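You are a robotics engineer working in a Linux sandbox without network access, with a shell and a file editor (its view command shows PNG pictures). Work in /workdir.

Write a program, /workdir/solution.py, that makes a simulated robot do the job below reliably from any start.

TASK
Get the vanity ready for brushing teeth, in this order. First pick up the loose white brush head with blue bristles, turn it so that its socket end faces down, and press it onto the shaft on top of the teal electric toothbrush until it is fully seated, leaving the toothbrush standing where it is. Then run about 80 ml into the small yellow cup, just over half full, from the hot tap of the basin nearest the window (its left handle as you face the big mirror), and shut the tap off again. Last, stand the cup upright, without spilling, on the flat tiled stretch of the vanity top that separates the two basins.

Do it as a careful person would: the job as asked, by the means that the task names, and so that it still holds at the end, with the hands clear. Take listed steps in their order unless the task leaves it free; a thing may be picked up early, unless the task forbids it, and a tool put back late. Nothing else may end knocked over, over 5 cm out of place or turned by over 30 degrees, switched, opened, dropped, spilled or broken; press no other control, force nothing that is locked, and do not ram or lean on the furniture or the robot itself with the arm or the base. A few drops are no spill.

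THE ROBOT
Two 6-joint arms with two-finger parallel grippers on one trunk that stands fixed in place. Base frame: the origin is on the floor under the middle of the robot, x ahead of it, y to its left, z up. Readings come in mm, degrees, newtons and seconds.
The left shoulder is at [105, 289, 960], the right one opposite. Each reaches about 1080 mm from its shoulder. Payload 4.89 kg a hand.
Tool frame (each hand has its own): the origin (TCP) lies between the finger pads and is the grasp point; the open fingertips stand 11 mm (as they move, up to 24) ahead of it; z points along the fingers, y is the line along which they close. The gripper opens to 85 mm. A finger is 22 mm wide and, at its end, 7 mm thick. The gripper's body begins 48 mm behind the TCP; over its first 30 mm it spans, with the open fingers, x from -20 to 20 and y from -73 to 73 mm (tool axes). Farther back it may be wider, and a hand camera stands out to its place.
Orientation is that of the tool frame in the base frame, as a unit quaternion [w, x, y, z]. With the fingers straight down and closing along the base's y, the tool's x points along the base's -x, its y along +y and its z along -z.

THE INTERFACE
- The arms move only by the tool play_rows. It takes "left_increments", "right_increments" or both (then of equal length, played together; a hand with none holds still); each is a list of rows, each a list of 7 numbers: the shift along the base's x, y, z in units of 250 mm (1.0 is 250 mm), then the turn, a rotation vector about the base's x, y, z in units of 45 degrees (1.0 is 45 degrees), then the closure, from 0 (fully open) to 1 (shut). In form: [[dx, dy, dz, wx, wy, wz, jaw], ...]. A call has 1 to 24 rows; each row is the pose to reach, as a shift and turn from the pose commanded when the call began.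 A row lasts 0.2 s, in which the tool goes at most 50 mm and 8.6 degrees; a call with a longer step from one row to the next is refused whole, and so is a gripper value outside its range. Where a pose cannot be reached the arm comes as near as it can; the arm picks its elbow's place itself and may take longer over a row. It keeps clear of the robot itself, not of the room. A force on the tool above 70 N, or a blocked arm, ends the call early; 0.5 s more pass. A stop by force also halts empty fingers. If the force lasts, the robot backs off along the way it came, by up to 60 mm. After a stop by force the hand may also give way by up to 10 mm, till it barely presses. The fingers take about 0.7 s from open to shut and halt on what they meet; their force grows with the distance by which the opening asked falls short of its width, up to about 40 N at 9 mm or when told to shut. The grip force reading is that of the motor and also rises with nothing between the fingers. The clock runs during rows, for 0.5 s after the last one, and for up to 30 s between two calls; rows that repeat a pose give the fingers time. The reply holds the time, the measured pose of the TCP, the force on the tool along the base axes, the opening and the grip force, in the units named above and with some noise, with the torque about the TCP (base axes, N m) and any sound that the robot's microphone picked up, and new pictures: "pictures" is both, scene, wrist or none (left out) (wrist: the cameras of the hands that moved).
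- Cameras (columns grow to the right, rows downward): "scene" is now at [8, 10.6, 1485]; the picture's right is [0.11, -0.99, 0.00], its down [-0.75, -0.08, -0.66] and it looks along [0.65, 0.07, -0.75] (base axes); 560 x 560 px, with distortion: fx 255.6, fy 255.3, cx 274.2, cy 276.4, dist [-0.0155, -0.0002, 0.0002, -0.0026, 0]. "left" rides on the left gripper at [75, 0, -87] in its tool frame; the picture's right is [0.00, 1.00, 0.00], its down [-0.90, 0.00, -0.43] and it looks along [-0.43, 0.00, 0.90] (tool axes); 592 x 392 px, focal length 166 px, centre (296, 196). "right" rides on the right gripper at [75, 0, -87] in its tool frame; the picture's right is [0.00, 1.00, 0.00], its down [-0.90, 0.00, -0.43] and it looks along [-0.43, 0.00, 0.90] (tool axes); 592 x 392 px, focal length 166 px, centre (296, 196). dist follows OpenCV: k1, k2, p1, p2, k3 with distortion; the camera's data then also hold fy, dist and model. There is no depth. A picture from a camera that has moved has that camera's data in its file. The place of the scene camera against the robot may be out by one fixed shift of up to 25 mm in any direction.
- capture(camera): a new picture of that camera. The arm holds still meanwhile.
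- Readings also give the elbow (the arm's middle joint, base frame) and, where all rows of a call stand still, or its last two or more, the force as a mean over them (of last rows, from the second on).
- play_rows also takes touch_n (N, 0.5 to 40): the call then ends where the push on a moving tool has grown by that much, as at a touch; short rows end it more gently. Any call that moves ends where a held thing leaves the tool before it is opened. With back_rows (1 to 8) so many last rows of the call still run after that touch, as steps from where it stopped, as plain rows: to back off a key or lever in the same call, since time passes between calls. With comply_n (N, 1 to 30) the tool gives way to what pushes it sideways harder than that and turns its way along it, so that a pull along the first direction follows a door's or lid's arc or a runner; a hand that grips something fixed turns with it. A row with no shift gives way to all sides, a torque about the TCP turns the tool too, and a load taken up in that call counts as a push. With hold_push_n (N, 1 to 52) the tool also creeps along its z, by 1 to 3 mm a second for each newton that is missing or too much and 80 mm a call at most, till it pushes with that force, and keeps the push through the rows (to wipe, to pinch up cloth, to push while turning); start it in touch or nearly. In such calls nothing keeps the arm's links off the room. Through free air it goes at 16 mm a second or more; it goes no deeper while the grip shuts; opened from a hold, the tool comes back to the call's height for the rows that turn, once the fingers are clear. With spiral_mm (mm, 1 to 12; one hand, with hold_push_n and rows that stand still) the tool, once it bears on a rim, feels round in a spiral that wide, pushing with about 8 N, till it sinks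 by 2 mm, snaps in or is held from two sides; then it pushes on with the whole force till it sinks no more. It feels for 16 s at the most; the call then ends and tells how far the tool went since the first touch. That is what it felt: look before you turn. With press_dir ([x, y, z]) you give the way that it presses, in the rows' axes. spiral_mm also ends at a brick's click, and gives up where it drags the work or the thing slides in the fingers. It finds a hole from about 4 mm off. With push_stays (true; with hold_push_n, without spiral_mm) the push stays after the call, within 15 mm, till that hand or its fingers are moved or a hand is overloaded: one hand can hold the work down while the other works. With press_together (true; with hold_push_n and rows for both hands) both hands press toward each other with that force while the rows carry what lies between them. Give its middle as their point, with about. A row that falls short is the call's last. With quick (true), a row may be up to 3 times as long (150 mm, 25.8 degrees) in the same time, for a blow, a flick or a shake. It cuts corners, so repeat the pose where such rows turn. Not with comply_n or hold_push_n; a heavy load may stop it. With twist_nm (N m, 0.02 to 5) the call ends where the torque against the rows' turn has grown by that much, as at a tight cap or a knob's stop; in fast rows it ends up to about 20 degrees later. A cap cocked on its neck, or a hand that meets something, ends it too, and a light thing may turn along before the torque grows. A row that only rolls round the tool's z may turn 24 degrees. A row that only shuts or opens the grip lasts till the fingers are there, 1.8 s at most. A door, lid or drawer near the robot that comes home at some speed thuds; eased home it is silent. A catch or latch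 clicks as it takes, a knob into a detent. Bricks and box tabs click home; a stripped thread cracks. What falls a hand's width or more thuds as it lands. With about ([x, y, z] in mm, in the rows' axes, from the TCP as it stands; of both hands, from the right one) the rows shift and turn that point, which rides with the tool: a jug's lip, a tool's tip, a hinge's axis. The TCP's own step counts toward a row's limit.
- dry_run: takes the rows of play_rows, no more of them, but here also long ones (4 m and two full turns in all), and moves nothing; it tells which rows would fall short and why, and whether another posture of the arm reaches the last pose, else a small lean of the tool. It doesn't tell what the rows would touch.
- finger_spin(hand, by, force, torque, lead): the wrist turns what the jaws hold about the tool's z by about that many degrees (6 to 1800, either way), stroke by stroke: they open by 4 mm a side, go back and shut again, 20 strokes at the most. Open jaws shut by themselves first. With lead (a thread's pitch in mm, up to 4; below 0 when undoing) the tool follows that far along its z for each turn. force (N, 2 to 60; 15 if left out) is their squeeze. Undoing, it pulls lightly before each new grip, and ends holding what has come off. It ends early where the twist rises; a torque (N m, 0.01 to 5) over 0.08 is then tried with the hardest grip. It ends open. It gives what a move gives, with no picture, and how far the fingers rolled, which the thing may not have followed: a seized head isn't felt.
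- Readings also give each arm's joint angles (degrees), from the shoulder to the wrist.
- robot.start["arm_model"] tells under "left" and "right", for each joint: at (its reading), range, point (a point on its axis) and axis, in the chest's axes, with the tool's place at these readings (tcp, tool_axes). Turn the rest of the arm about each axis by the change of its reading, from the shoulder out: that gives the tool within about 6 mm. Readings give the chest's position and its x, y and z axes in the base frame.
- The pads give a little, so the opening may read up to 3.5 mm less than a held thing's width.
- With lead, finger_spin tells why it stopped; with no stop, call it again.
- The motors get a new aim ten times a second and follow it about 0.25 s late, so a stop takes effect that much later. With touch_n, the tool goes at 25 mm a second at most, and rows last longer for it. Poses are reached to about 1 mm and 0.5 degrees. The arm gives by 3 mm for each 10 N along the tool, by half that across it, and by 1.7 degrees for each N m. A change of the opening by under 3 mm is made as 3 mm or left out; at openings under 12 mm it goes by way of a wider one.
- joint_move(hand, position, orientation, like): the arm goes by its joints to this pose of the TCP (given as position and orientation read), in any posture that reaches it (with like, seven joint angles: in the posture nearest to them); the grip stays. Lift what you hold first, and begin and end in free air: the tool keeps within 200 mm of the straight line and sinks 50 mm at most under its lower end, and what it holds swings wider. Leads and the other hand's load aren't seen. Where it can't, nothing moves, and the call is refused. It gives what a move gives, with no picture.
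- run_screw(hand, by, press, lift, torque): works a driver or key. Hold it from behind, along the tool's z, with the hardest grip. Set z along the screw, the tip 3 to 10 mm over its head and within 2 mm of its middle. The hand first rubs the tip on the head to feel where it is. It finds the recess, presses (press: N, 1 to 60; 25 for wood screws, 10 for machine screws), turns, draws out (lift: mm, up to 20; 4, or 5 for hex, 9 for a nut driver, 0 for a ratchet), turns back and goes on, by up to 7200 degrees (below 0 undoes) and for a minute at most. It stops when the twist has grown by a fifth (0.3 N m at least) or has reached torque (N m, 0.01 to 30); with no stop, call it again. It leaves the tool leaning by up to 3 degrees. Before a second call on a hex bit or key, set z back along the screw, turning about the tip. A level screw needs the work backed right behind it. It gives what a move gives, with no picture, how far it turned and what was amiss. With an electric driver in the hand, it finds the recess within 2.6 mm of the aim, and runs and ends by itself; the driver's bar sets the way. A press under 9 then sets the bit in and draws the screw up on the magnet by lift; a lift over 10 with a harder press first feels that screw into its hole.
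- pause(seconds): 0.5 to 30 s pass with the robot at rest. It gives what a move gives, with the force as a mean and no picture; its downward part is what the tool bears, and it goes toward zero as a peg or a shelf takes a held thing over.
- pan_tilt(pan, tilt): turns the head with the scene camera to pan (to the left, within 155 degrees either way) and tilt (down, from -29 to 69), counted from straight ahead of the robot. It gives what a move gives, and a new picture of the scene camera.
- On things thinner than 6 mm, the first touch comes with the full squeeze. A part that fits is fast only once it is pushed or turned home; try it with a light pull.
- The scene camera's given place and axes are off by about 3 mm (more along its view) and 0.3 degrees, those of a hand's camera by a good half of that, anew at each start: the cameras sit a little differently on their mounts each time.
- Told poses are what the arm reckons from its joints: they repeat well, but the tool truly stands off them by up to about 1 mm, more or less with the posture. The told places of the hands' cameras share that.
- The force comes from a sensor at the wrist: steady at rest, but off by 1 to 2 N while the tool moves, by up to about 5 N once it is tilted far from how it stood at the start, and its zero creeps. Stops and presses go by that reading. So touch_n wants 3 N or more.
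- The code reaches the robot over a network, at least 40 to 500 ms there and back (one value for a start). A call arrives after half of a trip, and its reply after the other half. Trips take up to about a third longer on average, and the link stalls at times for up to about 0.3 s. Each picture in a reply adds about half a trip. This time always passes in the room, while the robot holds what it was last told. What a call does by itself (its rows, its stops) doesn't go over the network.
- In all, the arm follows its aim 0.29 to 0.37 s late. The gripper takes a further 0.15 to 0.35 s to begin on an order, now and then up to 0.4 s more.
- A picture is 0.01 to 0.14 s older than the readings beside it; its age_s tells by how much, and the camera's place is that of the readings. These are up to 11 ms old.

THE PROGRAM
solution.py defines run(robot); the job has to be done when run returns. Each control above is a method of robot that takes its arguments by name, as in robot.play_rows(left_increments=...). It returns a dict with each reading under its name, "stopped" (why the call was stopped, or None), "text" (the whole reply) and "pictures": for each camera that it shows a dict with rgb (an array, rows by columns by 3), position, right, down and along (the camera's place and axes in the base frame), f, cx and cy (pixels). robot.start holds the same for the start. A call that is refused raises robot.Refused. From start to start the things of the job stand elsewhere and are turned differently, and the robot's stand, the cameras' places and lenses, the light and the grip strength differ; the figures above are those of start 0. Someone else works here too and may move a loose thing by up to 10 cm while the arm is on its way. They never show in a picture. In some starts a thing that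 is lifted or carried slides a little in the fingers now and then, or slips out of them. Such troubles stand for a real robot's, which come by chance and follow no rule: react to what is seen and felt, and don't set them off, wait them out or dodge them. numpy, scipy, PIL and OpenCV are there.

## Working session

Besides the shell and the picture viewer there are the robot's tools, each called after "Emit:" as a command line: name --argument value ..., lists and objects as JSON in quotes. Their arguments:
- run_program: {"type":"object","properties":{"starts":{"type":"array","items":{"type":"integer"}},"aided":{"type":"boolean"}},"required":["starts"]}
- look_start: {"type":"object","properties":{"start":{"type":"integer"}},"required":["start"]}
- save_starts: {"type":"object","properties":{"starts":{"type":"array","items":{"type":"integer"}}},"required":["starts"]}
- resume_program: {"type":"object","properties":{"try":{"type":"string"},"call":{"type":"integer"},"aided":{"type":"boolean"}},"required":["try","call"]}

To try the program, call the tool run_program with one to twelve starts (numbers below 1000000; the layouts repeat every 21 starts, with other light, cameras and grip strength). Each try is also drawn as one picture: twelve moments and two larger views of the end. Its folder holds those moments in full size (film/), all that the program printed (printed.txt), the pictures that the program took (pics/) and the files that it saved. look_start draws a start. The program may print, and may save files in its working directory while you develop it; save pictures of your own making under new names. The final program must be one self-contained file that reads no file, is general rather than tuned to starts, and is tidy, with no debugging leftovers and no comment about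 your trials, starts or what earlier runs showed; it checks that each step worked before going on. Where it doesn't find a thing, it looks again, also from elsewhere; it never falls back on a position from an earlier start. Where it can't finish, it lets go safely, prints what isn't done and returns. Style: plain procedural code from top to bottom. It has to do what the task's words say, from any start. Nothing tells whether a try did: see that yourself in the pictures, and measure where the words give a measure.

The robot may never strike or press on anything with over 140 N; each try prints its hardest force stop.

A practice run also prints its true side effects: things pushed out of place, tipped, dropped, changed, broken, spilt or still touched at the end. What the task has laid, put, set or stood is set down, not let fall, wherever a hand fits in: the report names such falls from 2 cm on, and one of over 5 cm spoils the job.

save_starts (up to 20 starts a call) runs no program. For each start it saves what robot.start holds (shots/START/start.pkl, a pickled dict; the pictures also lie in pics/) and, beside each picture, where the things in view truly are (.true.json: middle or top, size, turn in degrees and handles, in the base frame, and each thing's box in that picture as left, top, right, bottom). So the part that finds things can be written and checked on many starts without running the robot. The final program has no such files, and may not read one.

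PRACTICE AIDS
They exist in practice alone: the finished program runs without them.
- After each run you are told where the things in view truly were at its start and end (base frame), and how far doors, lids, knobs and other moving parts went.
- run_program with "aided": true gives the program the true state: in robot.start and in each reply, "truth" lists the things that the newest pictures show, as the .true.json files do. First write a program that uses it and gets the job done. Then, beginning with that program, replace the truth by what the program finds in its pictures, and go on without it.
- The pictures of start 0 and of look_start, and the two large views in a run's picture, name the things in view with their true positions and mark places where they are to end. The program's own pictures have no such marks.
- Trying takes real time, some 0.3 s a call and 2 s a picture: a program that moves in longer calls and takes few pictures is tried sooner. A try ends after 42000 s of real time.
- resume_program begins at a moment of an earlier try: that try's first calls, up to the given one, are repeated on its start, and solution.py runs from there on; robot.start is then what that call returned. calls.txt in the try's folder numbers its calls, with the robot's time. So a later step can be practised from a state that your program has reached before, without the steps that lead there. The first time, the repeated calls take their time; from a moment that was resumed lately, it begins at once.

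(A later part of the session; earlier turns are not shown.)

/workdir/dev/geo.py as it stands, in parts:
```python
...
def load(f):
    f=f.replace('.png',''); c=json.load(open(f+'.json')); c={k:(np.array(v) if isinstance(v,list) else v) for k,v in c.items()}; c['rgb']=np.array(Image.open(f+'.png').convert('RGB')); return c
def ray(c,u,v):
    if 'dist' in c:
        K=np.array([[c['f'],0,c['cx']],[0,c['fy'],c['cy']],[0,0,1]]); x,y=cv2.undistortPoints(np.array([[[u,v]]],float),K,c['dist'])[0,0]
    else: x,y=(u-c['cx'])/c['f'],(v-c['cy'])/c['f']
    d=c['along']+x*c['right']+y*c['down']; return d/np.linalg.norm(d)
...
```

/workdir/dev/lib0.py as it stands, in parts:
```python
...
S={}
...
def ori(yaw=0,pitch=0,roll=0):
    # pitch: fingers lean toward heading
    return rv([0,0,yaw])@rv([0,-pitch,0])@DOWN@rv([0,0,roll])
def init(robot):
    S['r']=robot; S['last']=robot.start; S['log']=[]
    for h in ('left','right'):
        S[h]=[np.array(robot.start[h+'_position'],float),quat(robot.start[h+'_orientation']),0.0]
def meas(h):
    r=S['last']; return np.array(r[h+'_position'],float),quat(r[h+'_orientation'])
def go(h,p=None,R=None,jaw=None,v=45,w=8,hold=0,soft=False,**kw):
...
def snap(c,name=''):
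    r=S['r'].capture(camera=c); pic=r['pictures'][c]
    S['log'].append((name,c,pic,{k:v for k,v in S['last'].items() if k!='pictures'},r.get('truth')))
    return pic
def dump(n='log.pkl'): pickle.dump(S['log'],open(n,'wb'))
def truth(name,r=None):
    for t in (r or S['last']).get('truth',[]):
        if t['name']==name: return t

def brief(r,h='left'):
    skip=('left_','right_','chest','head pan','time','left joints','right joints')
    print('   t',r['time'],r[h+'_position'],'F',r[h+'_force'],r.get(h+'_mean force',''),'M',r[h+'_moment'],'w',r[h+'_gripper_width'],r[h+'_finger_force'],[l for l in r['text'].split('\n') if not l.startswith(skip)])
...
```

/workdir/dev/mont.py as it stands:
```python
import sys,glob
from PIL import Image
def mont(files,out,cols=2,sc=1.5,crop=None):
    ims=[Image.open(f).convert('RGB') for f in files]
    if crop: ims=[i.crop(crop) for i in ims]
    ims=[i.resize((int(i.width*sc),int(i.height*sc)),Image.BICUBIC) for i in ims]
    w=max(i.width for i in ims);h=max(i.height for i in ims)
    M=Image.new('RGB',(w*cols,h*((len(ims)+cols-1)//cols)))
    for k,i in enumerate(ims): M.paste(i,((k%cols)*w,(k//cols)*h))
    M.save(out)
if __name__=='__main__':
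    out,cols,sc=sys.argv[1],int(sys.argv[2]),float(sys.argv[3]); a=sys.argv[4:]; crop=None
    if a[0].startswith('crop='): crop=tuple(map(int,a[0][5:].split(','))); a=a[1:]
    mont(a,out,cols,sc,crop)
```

View /workdir/pics/a.png

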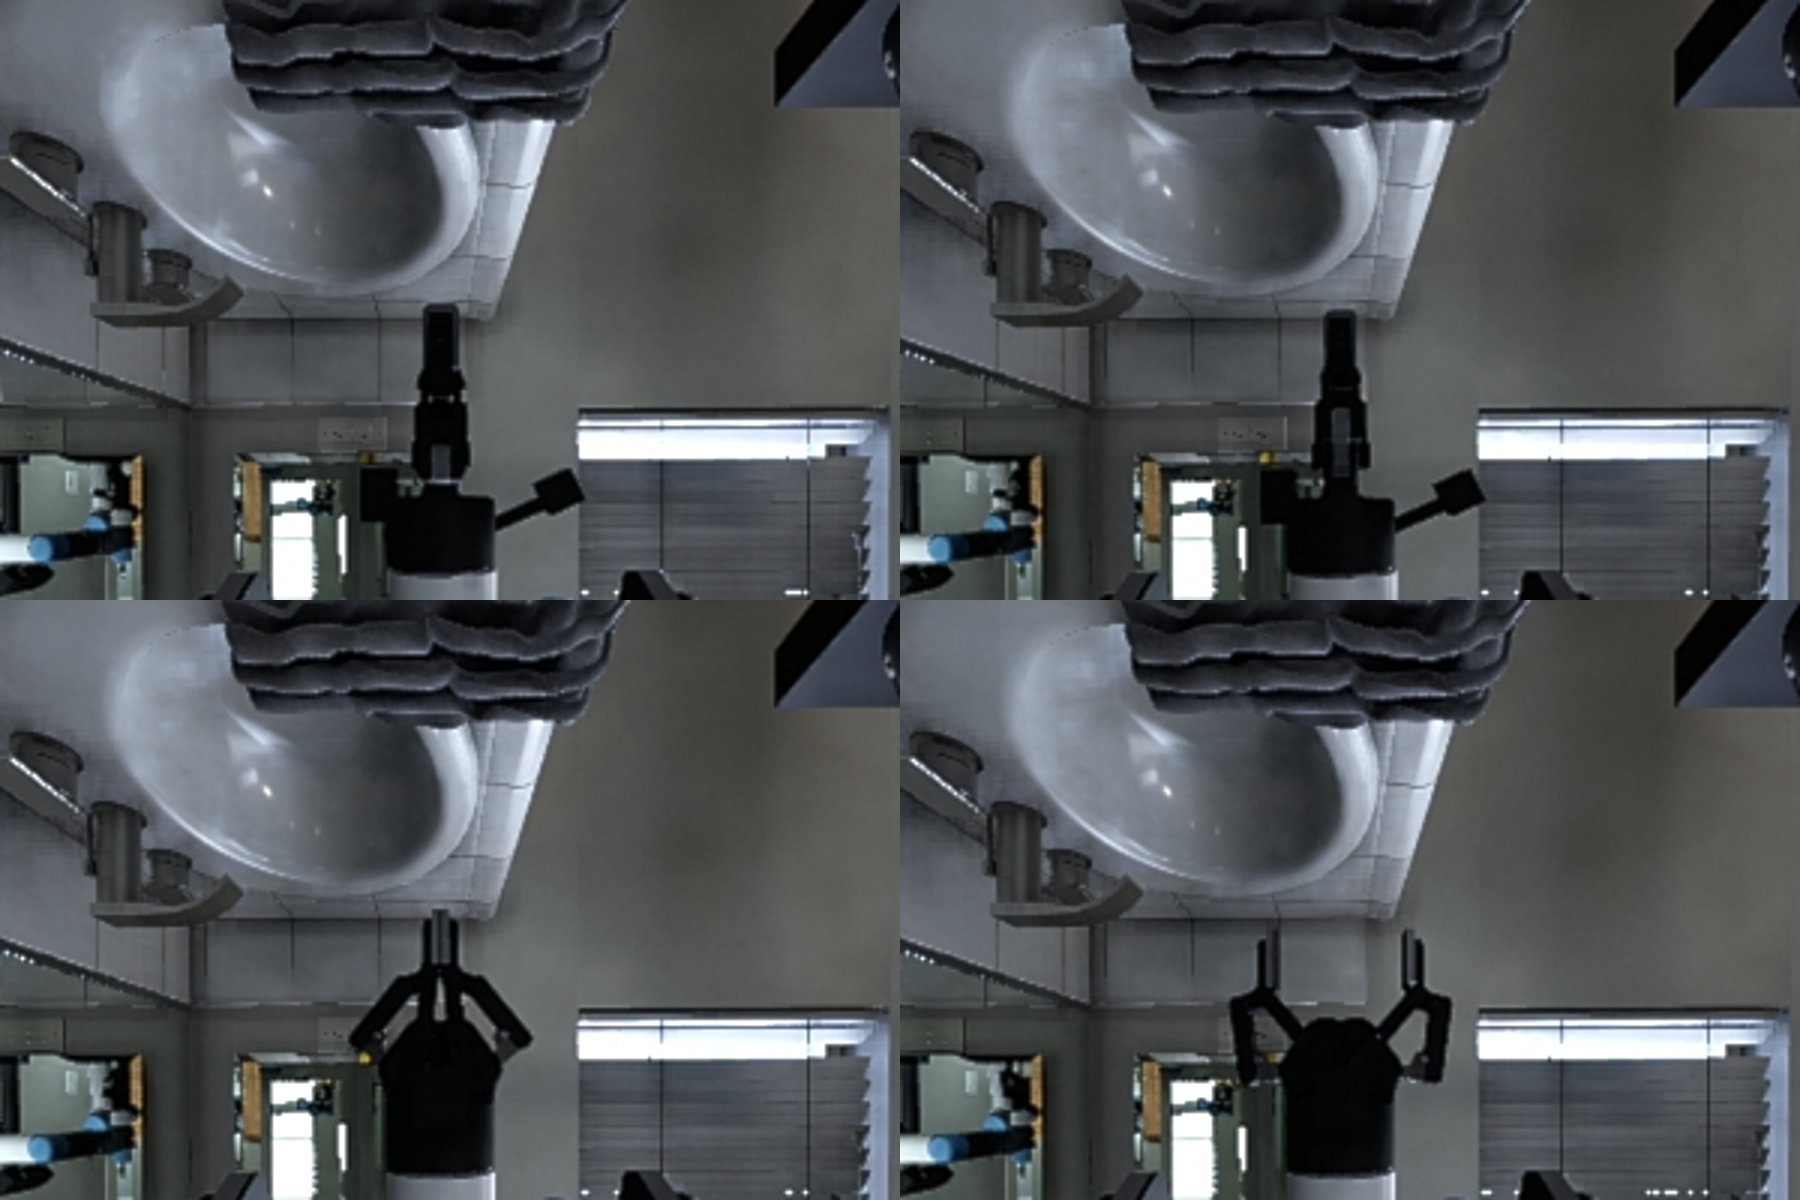

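View /workdir/pics/b.png

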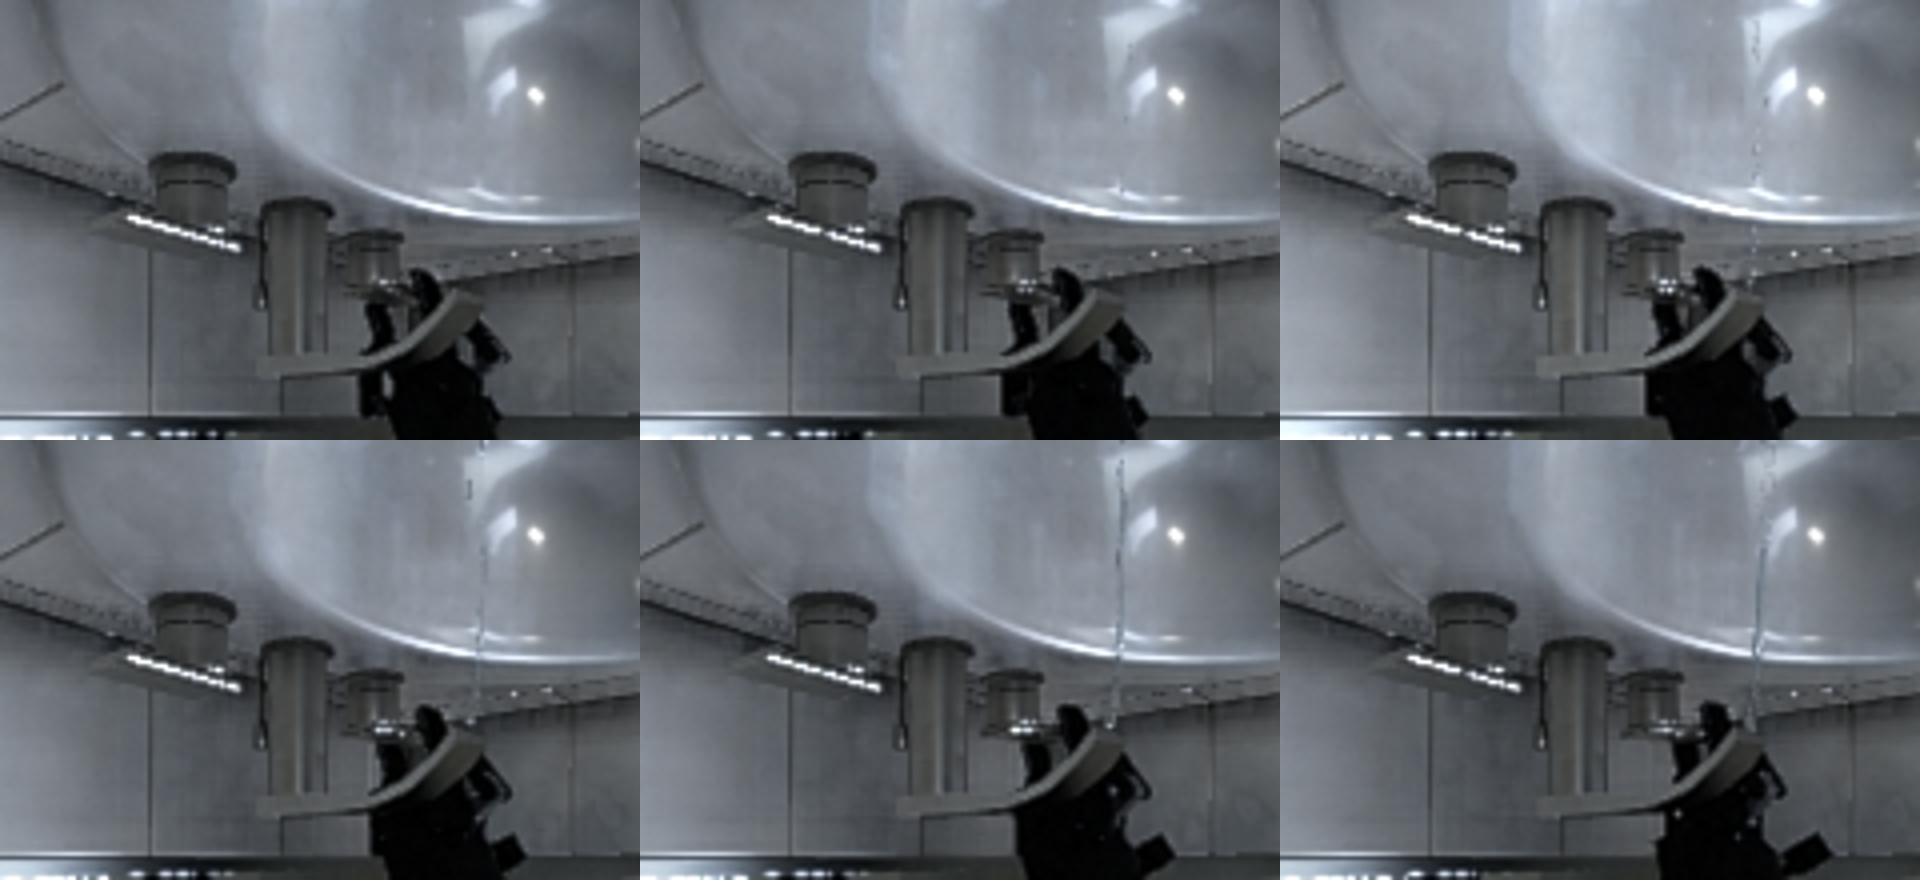

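View /workdir/pics/c.png

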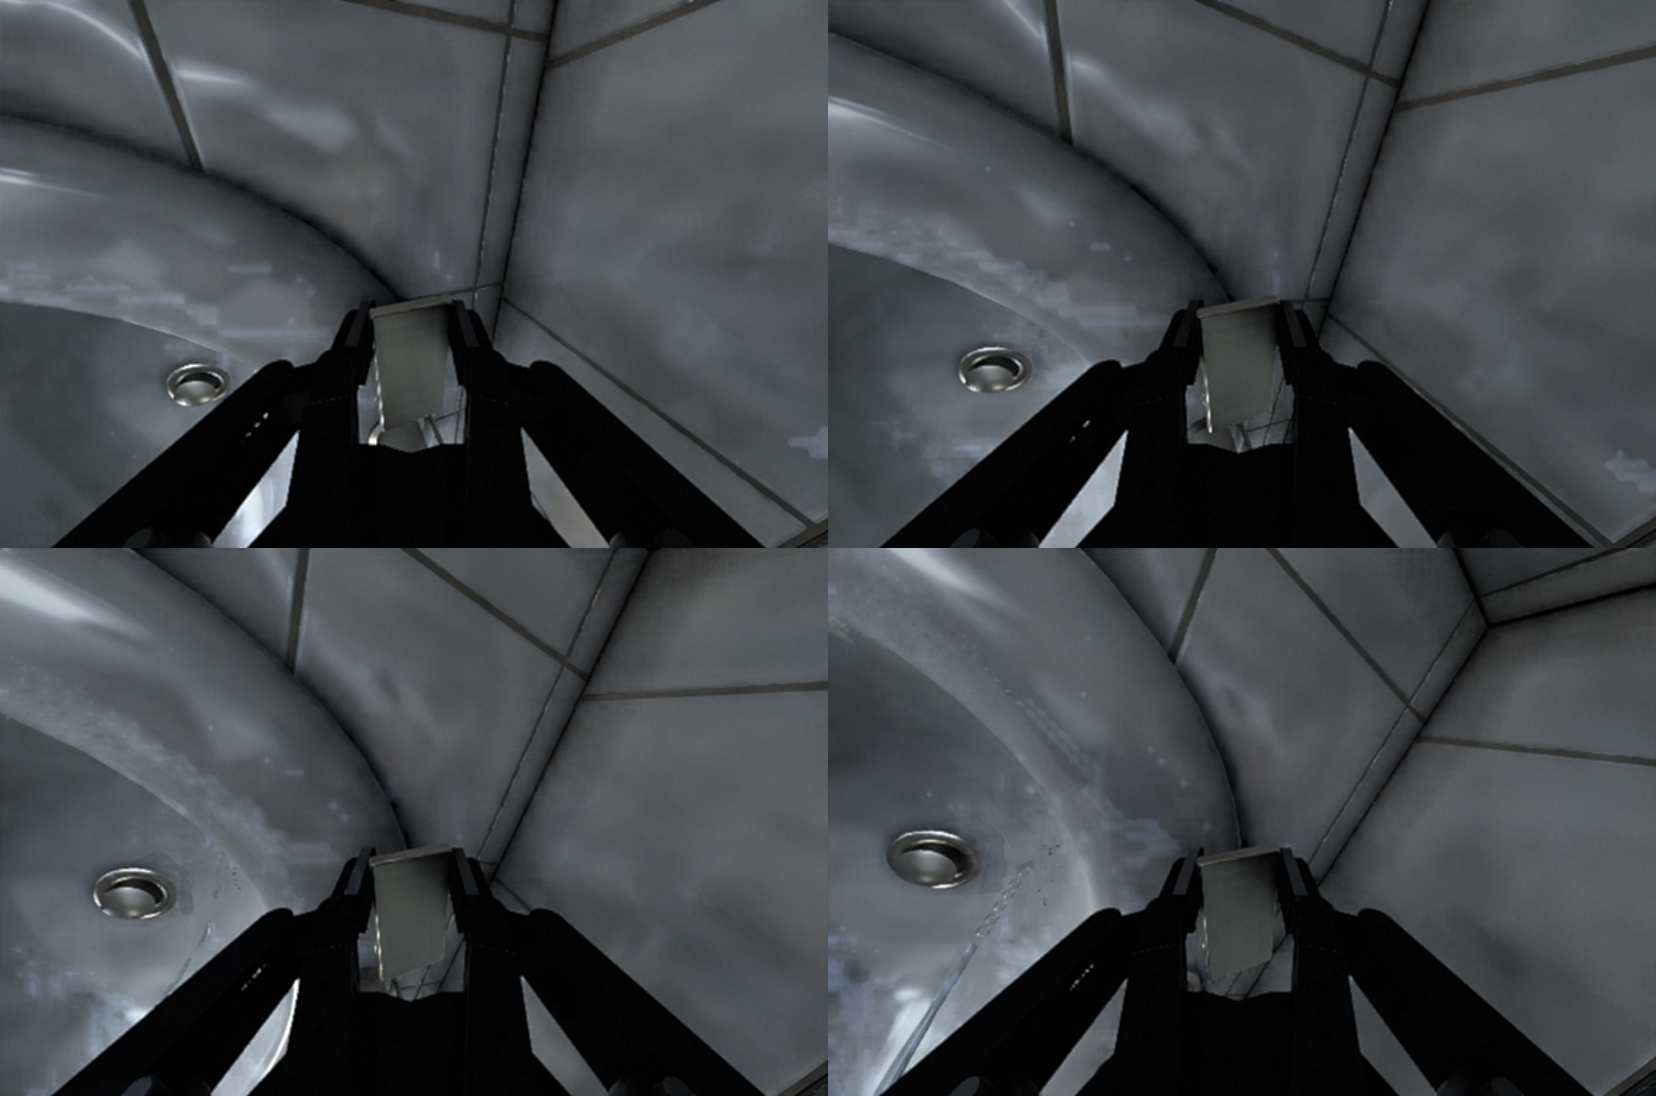

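```bash
cd /workdir; python3 - <<'E'
import sys; sys.path.insert(0,'dev')
from geo import *
np.set_printoptions(precision=1,suppress=True)
p='runs/007_start0/pics/'
def ony(c,u,v,y):
    d=ray(c,u,v); return (c['position']+d*(y-c['position'][1])/d[1]).round(1)
c=load(p+'004_right')
f=lambda c,u,v,y=330:ony(c,150+u/3-.33,30+v/3-.33,y)-[540,330,1130]
for n,(u,v) in dict(lump_lo=(360,467),lump_hi=(360,521),lump_in=(398,467),body_lo=(493,498),body_hi=(495,572),cam1=(570,468),cam2=(585,495),cam3=(548,513),cam4=(533,485),stalk=(497,523),tip=(440,311),kn=(415,410)).items(): print(n,f(c,u,v,322))
c=load(p+'009_right')
for n,(u,v) in dict(tip=(440,310),padtop=(440,365),kn=(533,440),kn2=(470,375),bod=(502,465),out=(458,320)).items(): print('closed',n,f(c,u,v,322))
c=load(p+'011_right')
for n,(u,v) in dict(tip=(503,330),padtop=(503,385),kn=(550,398),kn2=(540,480),palm=(440,420),out=(523,342)).items(): print('open',n,f(c,u,v,322))
r=load(p+'046_right'); l=load(p+'045_left')
for u,v in [(1750-1280,720-440),(1757-1280,640-440),(1763-1280,545-440),(1772-1280,460-440)]: print('stream',ony(r,230+u/4-.4,90+v/4-.4,533))
for u,v in [(880,1090),(925,1015),(975,940),(1030,865)]: print('stream l',ony(l,(u-828)/1.4,(v-548)/1.4,533))
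print('spout side',[ony(r,230+u/4-.4,90+v/4-.4,512) for u,v in [(258,360),(258,378),(355,375),(405,355),(458,300),(445,290),(395,340)]])
E
```

```text
lump_lo [53.1 -8.  80.7]
lump_hi [ 53.1  -8.  116.8]
lump_in [27.7 -8.  80.7]
body_lo [-35.8  -8.  101.3]
body_hi [-37.3  -8.  150.8]
cam1 [-87.2  -8.   81.2]
cam2 [-97.3  -8.   99.2]
cam3 [-72.6  -8.  111.3]
cam4 [-62.5  -8.   92.6]
stalk [-38.5  -8.  118. ]
tip [ -0.2  -8.  -23.1]
kn [16.3 -8.  42.7]
closed tip [ -0.3  -8.  -23.8]
closed padtop [-0.4 -8.  12.7]
closed kn [-62.5  -8.   62.5]
closed kn2 [-20.4  -8.   19.3]
closed bod [-41.9  -8.   79.2]
closed out [-12.3  -8.  -17.2]
open tip [-42.3  -8.  -10.6]
open padtop [-42.4  -8.   25.9]
open kn [-73.7  -8.   34.5]
open kn2 [-67.3  -8.   89.1]
open palm [-0.4 -8.  49.2]
open out [-55.6  -8.   -2.7]
stream [763.4 533.  989.6]
stream [759.5 533.  944.8]
stream [756.2 533.  892.1]
stream [751.3 533.  846.4]
stream l [757.1 533.  964.7]
stream l [754.  533.  935.4]
stream l [751.3 533.  887.8]
stream l [749.7 533.  794.1]
spout side [array([ 905.3,  512. , 1028.9]), array([ 905.3,  512. , 1041.3]), array([ 827.2,  512. , 1042.4]), array([ 793.3,  512. , 1032.2]), array([ 761.2,  512. , 1004.1]), array([768.8, 512. , 997.7]), array([ 799.8,  512. , 1023. ])]
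```

```bash
cd /workdir; cat > dev/e5.py <<'E'
def tp(n):
    t=[x for x in S['r'].capture(camera='scene')['truth'] if x['name']==n]; return t[0] if t else None
def run(robot):
    init(robot)
    tb=np.array([688,89,1079.])
    Ro=ori(45,55); d=Ro[:,2]; hd=np.array([.707,.707,0])
    cam=tb-165*hd+[0,0,30]
    go('right',cam-Ro@[75,0,-87]-120*hd,Ro)
    th=-15; R=ori(0,th)
    g=np.array([610,187,920.])   # point on the head's axis
    tipz=914.5+11*abs(np.sin(np.radians(th)))
    off=23.5-(920-tipz)/np.cos(np.radians(th))
    p=g-off*R[:,2]
    go('left',p+[0,0,250],R,jaw=0.55)
    go('left',p+[0,0,30]); snap('left','pre')
    brief(go('left',p,v=6,touch_n=6))
    brief(go('left',jaw=1,hold=5)); snap('left','grip')
    brief(go('left',p+[0,0,250])); snap('left','lift')
    Ri=ori(-45,90+th)
    sock=R.T@(np.array([580,187,920.])-p)
    print('sock',sock)
    q=tb-Ri@sock
    brief(go('left',q+[-40,40,80],Ri)); snap('left','turned')
    go('right',cam-Ro@[75,0,-87],Ro); snap('right','empty')
    brief(go('left',q+[0,0,30])); 
    brief(go('left',q+[0,0,6])); snap('left','above'); snap('right','above')
    print(truth('worn toothbrush head'))
    for dz,n in ((-8,4),(-20,10),(-25,20)):
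        brief(go('left',q+[0,0,dz],v=2,touch_n=n)); brief(robot.pause(seconds=.5)); snap('left','in'); snap('right','in')
        print(truth('worn toothbrush head'),truth('electric toothbrush'))
    dump()
E
cat dev/lib0.py dev/e5.py > solution.py
```

```text
(no output)
```

Emit:
run_program --starts '[0]' --aided true

```text
start 0: the program ran to its end; ended at 34 s after 29 calls; force stops 0; side effects: power toothbrush/cap is still touched; picture: runs/008_start0/film.png
truly, at the start (base frame, mm): electric toothbrush middle [688.0, 89.0, 996.0], turned 119.0 degrees; rinse cup middle [775.0, 161.0, 948.0], turned 59.0 degrees; vanity top top [720.0, -60.0, 913.0], turned 0.0 degrees; grey cleaning cloth middle [529.0, 337.0, 926.0], its own corners [[425.0, 253.0, 867.0], [670.0, 289.0, 933.0], [667.0, 368.0, 895.0], [413.0, 414.0, 874.0]], 36% lying open; orange cleaning cloth middle [627.0, -101.0, 945.0], its own corners [[594.0, -234.0, 916.0], [742.0, -111.0, 916.0], [684.0, -11.0, 916.0], [494.0, -50.0, 916.0]], 57% lying open; dish soap bottle lid middle [694.0, -312.0, 1107.0], turned to -0.0 degrees (shut 0.0, open 150.0)
truly, at the end (base frame, mm): electric toothbrush middle [689.0, 89.0, 996.0], turned 119.0 degrees; rinse cup middle [775.0, 161.0, 948.0], turned 59.0 degrees; vanity top top [720.0, -60.0, 913.0], turned 0.0 degrees; worn toothbrush head middle [687.0, 88.0, 1103.0], turned -26.0 degrees; electric toothbrush start button middle [703.0, 97.0, 1013.0], slid to -0.0 (shut 0.0, open 2.0); orange cleaning cloth middle [627.0, -101.0, 945.0], its own corners [[594.0, -234.0, 916.0], [742.0, -111.0, 916.0], [684.0, -11.0, 916.0], [494.0, -50.0, 916.0]], 57% lying open; grey cleaning cloth middle [529.0, 337.0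, 926.0], its own corners [[425.0, 253.0, 867.0], [670.0, 289.0, 933.0], [667.0, 368.0, 895.0], [413.0, 414.0, 874.0]], 36% lying open; dish soap bottle lid middle [694.0, -312.0, 1107.0], turned to -0.0 degrees (shut 0.0, open 150.0); dish soap bottle middle [695.0, -312.0, 1008.0], turned -62.0 degrees; window side cold tap middle [888.0, 424.0, 959.0], turned to 0.0 degrees (shut 0.0, open 80.0)
truly, parts that move: dish soap bottle lid turns from 0 (shut) to 150 (open) degrees: -0 at the start, -0 to -0 on the way, -0 at the end; window side cold tap turns from 0 (shut) to 80 (open) degrees: 0 at the start, 0 to 0 on the way, 0 at the end; window side drain stopper slides from 0 (shut) to 8 (open) mm: 0 at the start, 0 to 0 on the way, 0 at the end; window side top vanity drawer slides from 0 (shut) to 350 (open) mm: 0 at the start, 0 to 0 on the way, 0 at the end; electric toothbrush start button slides from 0 (shut) to 2 (open) mm: -0 at the start, -0 to -0 on the way, -0 at the end
the row's line, as far along as the tool got
   t 25.3 [674.3, 105.0, 1111.9] F [0.4, 1.5, -0.7]  M [-0.17, -0.08, -0.1] w 13.2 39.7 ["stopped in row 7 (left hand): the force on the tool changed by as much as was asked (hand on the other arm); the commanded pose now lies on the row's line, as far along as the tool got"]
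   t 26.4 [674.3, 105.0, 1111.9] F [0.0, 1.0, -0.6] [0.11, 1.08, -0.8] M [-0.13, -0.08, -0.03] w 13.2 40.2 []
{'name': 'worn toothbrush head', 'centre': [688.0, 88.0, 1111.0], 'size': [14.0, 19.0, 70.0], 'yaw': -26.0, 'tilt': 1, 'foot_top_z': [1076.0, 1147.0]} {'name': 'electric toothbrush', 'centre': [689.0, 90.0, 996.0], 'size': [31.0, 31.0, 166.0], 'yaw': 119.0, 'tilt': 0, 'foot_top_z': [913.0, 1079.0]}
STOP left stopped in row 5 (left hand): the force on the tool changed by as much as was asked (hand on the other arm); the commanded pose now lies on the row's line, as far along as the tool got
   t 28.4 [673.9, 104.3, 1110.6] F [1.0, 1.0, -0.1]  M [-0.18, -0.13, -0.08] w 13.2 39.4 ["stopped in row 5 (left hand): the force on the tool changed by as much as was asked (hand on the other arm); the commanded pose now lies on the row's line, as far along as the tool got"]
   t 29.5 [673.9, 104.3, 1110.6] F [0.8, 1.0, 0.1] [0.78, 0.96, 0.12] M [-0.16, -0.15, -0.06] w 13.2 39.6 []
{'name': 'worn toothbrush head', 'centre': [687.0, 88.0, 1110.0], 'size': [14.0, 19.0, 70.0], 'yaw': -26.0, 'tilt': 1, 'foot_top_z': [1075.0, 1146.0]} {'name': 'electric toothbrush', 'centre': [689.0, 89.0, 996.0], 'size': [31.0, 31.0, 166.0], 'yaw': 119.0, 'tilt': 0, 'foot_top_z': [913.0, 1079.0]}
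STOP left stopped in row 10 (left hand): the force on the tool changed by as much as was asked (hand on the other arm); the commanded pose now lies on the row's line, as far along as the tool got
   t 32.4 [673.7, 105.0, 1103.9] F [0.3, 2.6, -0.4]  M [-0.23, -0.18, -0.13] w 13.2 39.4 ["stopped in row 10 (left hand): the force on the tool changed by as much as was asked (hand on the other arm); the commanded pose now lies on the row's line, as far along as the tool got"]
   t 33.5 [673.4, 104.1, 1104.0] F [1.2, 3.5, -1.2] [1.04, 3.37, -1.45] M [-0.21, -0.16, -0.19] w 13.2 39.8 []
{'name': 'worn toothbrush head', 'centre': [687.0, 89.0, 1103.0], 'size': [14.0, 19.0, 70.0], 'yaw': -26.0, 'tilt': 1, 'foot_top_z': [1068.0, 1139.0]} {'name': 'electric toothbrush', 'centre': [689.0, 90.0, 996.0], 'size': [31.0, 31.0, 166.0], 'yaw': 119.0, 'tilt': 0, 'foot_top_z': [913.0, 1079.0]}
```

```bash
cd /workdir; cut -c1-220 runs/008_start0/printed.txt | head -14; p=runs/008_start0/pics; ls $p/*.png | grep -v 000_ | xargs -n1 basename | tr '\n' ' '; python3 dev/mont.py pics/a.png 3 1.1 $(ls $p/*.png | grep -v 000_ | sed -n '1,7p;12,13p')
```

```text
   t 10.2 [615.8, 186.8, 940.3] F [0.2, -0.1, 0.0]  M [-0.01, 0.03, 0.02] w 38.4 0.1 []
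   t 12.8 [615.8, 186.8, 940.8] F [-0.3, -0.2, 1.7] [-0.09, -0.35, 1.2] M [-0.06, -0.02, 0.0] w 13.6 39.6 []
   t 15.0 [615.8, 187.1, 1191.2] F [0.3, 0.5, 0.0]  M [-0.08, 0.02, 0.02] w 13.2 39.8 []
sock [29.   0.  28.5]
   t 18.5 [633.8, 143.2, 1193.9] F [0.1, 0.3, -2.1]  M [-0.19, -0.18, -0.04] w 13.2 40.0 []
   t 22.1 [674.3, 103.4, 1144.5] F [-0.1, 0.4, -1.9]  M [-0.17, -0.17, -0.02] w 13.2 39.9 []
   t 23.0 [673.8, 105.1, 1121.0] F [-0.1, 2.1, -1.0]  M [-0.15, -0.11, -0.04] w 13.2 39.7 []
{'name': 'worn toothbrush head', 'centre': [687.0, 88.0, 1120.0], 'size': [14.0, 19.0, 70.0], 'yaw': -26.0, 'tilt': 1, 'foot_top_z': [1085.0, 1156.0]}
STOP left stopped in row 7 (left hand): the force on the tool changed by as much as was asked (hand on the other arm); the commanded pose now lies on the row's line, as far along as the tool got
   t 25.3 [674.3, 105.0, 1111.9] F [0.4, 1.5, -0.7]  M [-0.17, -0.08, -0.1] w 13.2 39.7 ["stopped in row 7 (left hand): the force on the tool changed by as much as was asked (hand on the other arm); the commanded pose no
   t 26.4 [674.3, 105.0, 1111.9] F [0.0, 1.0, -0.6] [0.11, 1.08, -0.8] M [-0.13, -0.08, -0.03] w 13.2 40.2 []
{'name': 'worn toothbrush head', 'centre': [688.0, 88.0, 1111.0], 'size': [14.0, 19.0, 70.0], 'yaw': -26.0, 'tilt': 1, 'foot_top_z': [1076.0, 1147.0]} {'name': 'electric toothbrush', 'centre': [689.0, 90.0, 996.0], 'size
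STOP left stopped in row 5 (left hand): the force on the tool changed by as much as was asked (hand on the other arm); the commanded pose now lies on the row's line, as far along as the tool got
   t 28.4 [673.9, 104.3, 1110.6] F [1.0, 1.0, -0.1]  M [-0.18, -0.13, -0.08] w 13.2 39.4 ["stopped in row 5 (left hand): the force on the tool changed by as much as was asked (hand on the other arm); the commanded pose n
005_left.png 009_left.png 011_left.png 014_left.png 016_right.png 019_left.png 020_right.png 024_left.png 025_right.png 028_left.png 029_right.png 033_left.png 034_right.png 
```

View /workdir/pics/a.png

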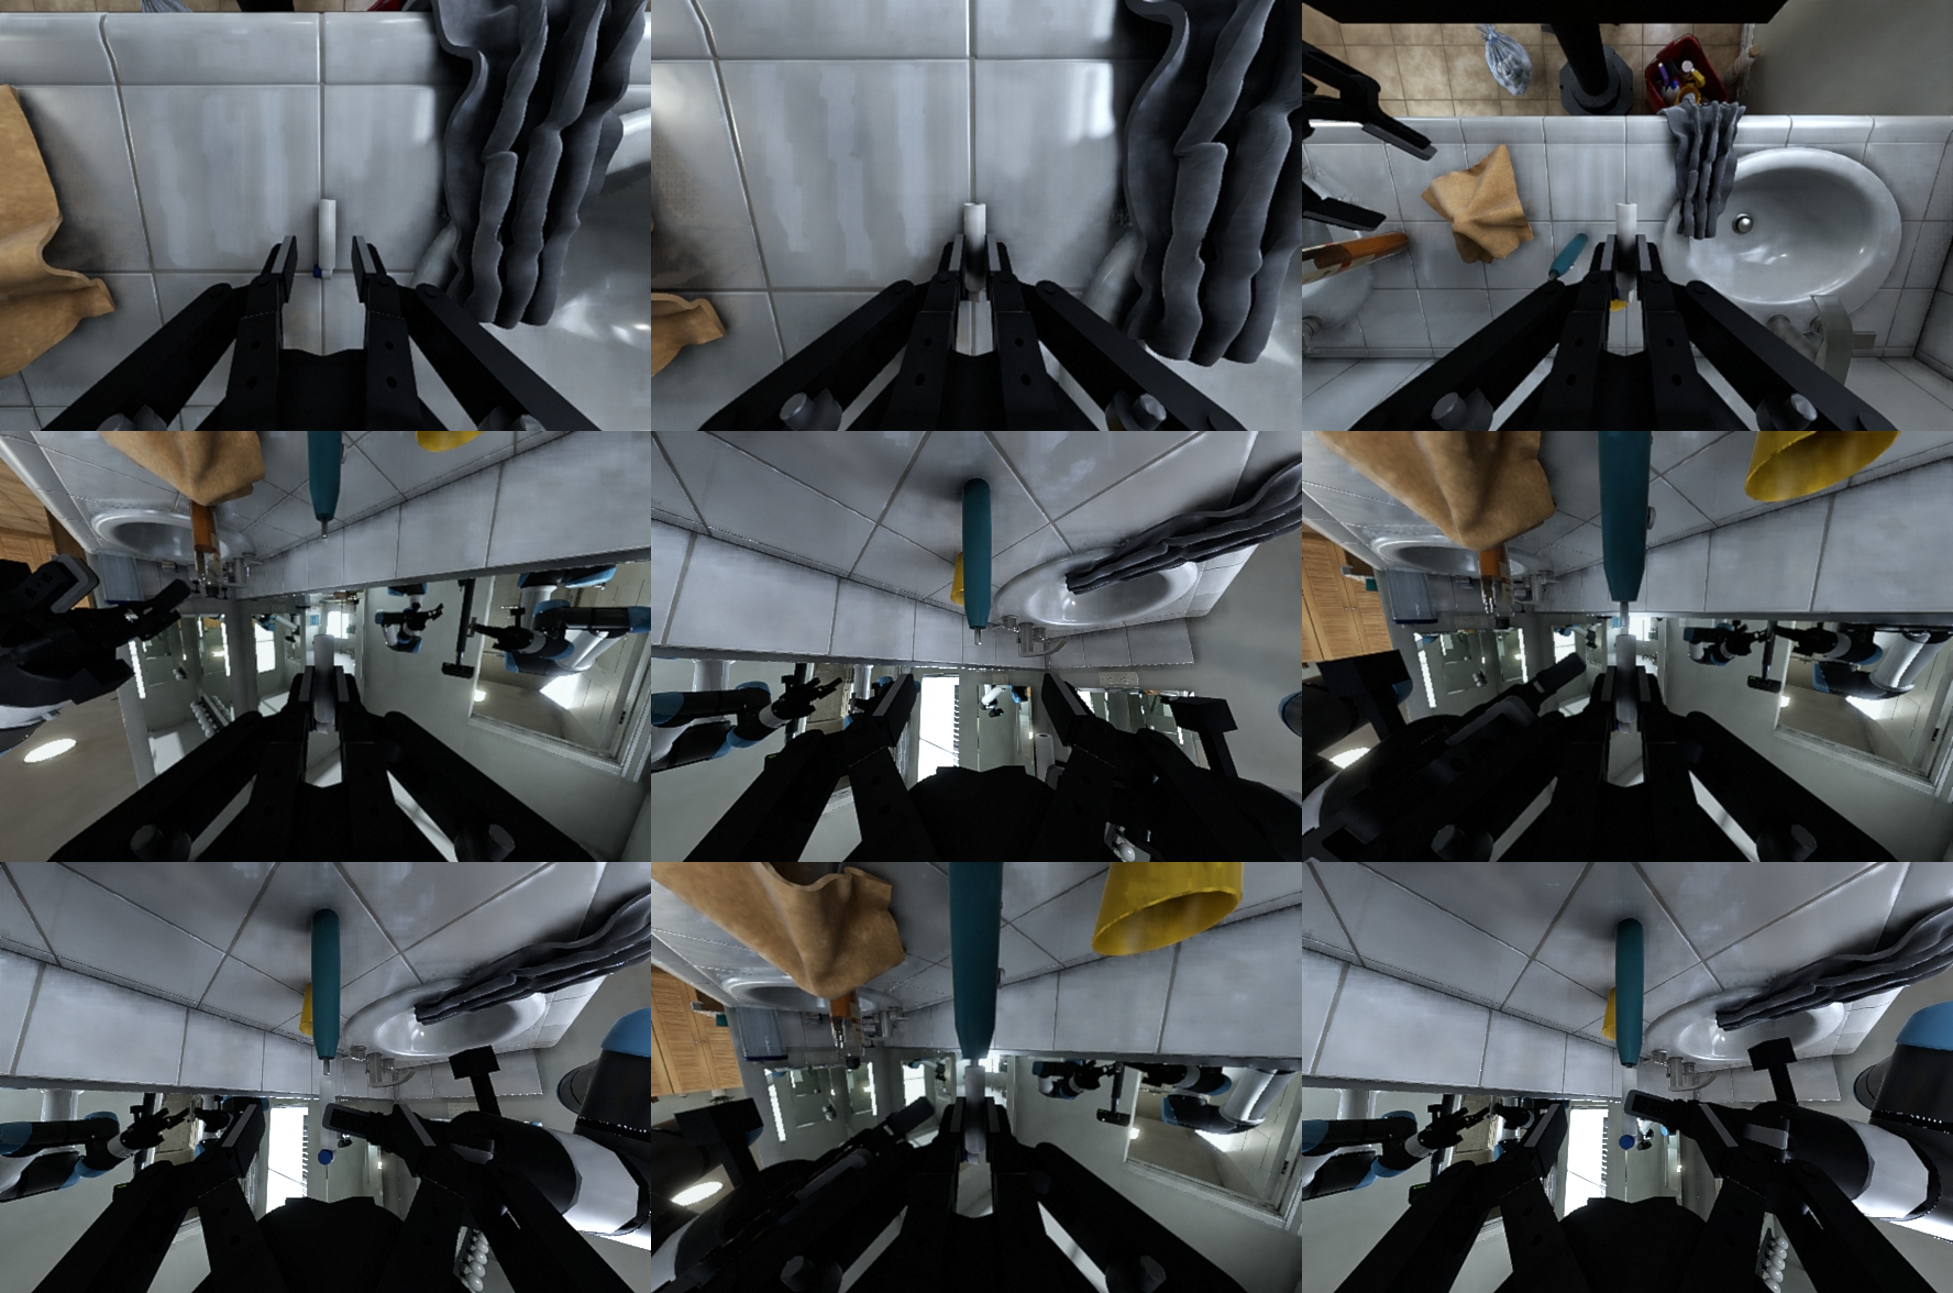

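```bash
cd /workdir; p=runs/008_start0/pics; python3 dev/mont.py pics/a.png 3 6 crop=246,160,346,290 $p/019_left.png $p/020_right.png $p/034_right.png $p/009_left.png $p/011_left.png $p/014_left.png
```

```text
(no output)
```

View /workdir/pics/a.png

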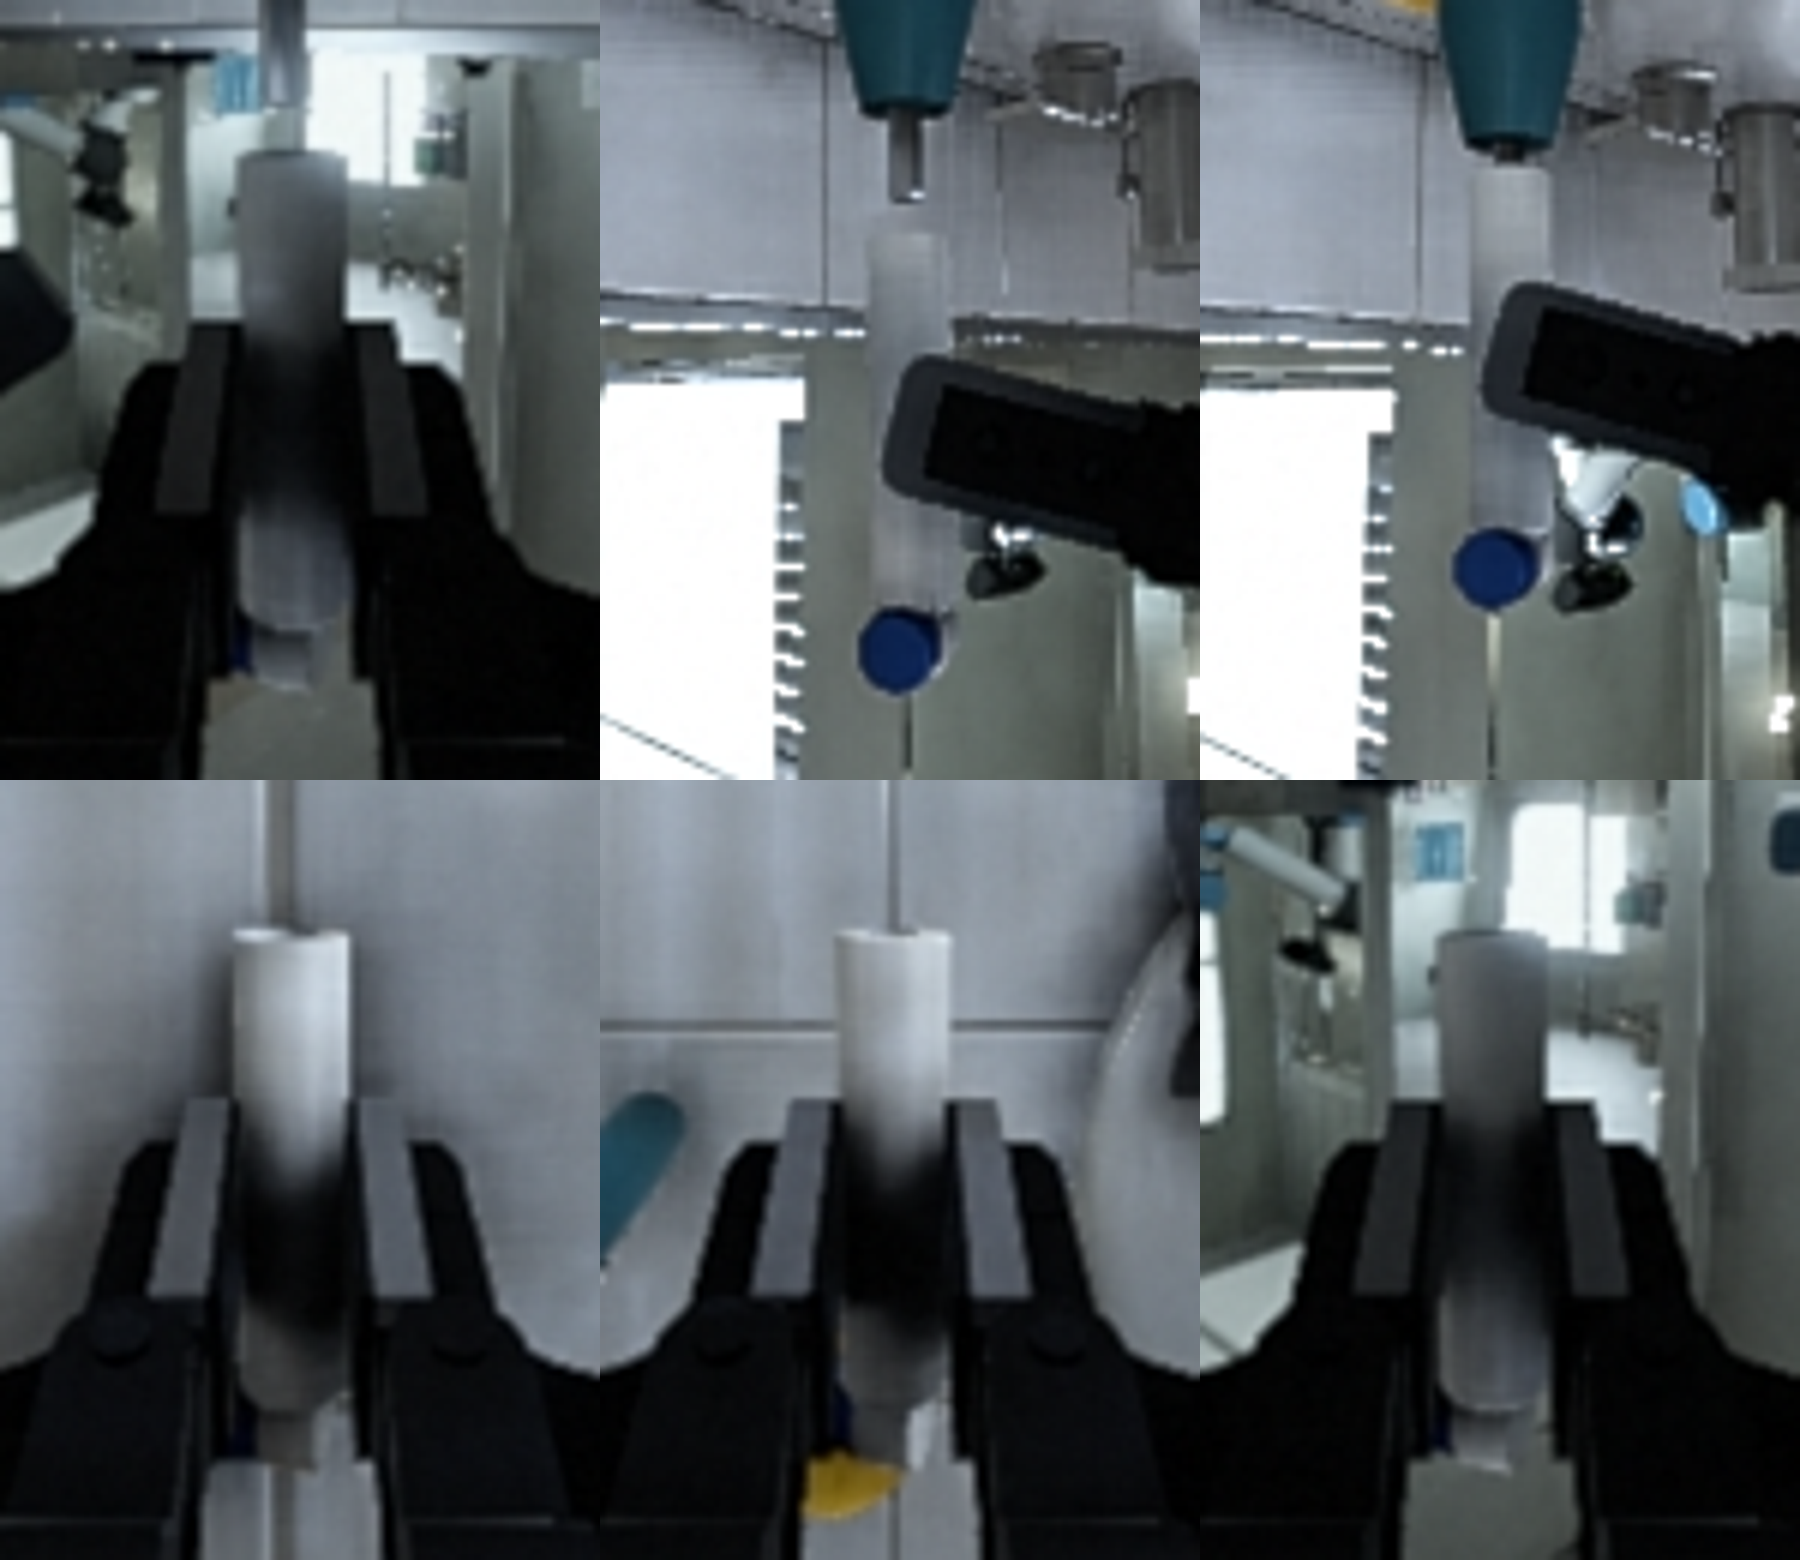

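```bash
cd /workdir; cat runs/008_start0/calls.txt | tr '\n' ';'; cat > dev/e6.py <<'E'
def tt():
    T=S['r'].capture(camera='right')['truth']
    for t in T:
        if t['name'] in('worn toothbrush head','electric toothbrush'): print('      ',t['name'][:8],t['centre'],t['tilt'],t['foot_top_z'])
def run(robot):
    init(robot); S['left'][2]=1
    tb=np.array([688,89,1079.])
    Ro=ori(45,55); hd=np.array([.707,.707,0])
    cam=tb-200*hd+[0,0,30]
    go('right',cam-Ro@[75,0,-87],Ro,jaw=1)
    Ri=ori(-45,75); q=tb-Ri@[29,0,28.5]
    go('left',q+[0,0,30],Ri); go('left',q+[0,0,5])
    a=np.array([.707,.707,0])
    for off in (1,2,3,4,-1,-2,-3):
        go('left',q+off*a+[0,0,5])
        r=go('left',q+off*a+[0,0,-9],v=2,touch_n=3); print('off',off,meas('left')[0]-q,r['left_force']); tt()
        go('left',q+off*a+[0,0,5],v=3)
    go('left',q+[0,0,5]); go('left',q+[0,0,-9],v=2)
    for dz in range(11,34,2):
        r=go('left',q+[0,0,-dz],hold=2); brief(r); tt()
        if r['left_force'][2]>50: break
    snap('left')
    brief(go('left',q+[0,0,-15],v=3,hold=2))
    brief(go('left',jaw=0.5,hold=4)); tt()
    go('left',q-60*Ri[:,2]); tt(); snap('left')
    dump()
E
cat dev/lib0.py dev/e6.py > solution.py
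```

```text
1 2.7 s play_rows;2 5.6 s play_rows;3 8.2 s play_rows;4 8.3 s capture;5 10.2 s play_rows;6 12.8 s play_rows;7 13.1 s capture;8 15.0 s play_rows;9 15.1 s capture;10 18.5 s play_rows;11 18.6 s capture;12 19.9 s play_rows;13 20.1 s capture;14 22.1 s play_rows;15 23.0 s play_rows;16 23.1 s capture;17 23.2 s capture;18 25.3 s play_rows;19 26.4 s pause;20 26.6 s capture;21 26.7 s capture;22 28.4 s play_rows;23 29.5 s pause;24 29.6 s capture;25 29.8 s capture;26 32.4 s play_rows;27 33.5 s pause;28 33.6 s capture;29 33.8 s capture;
```

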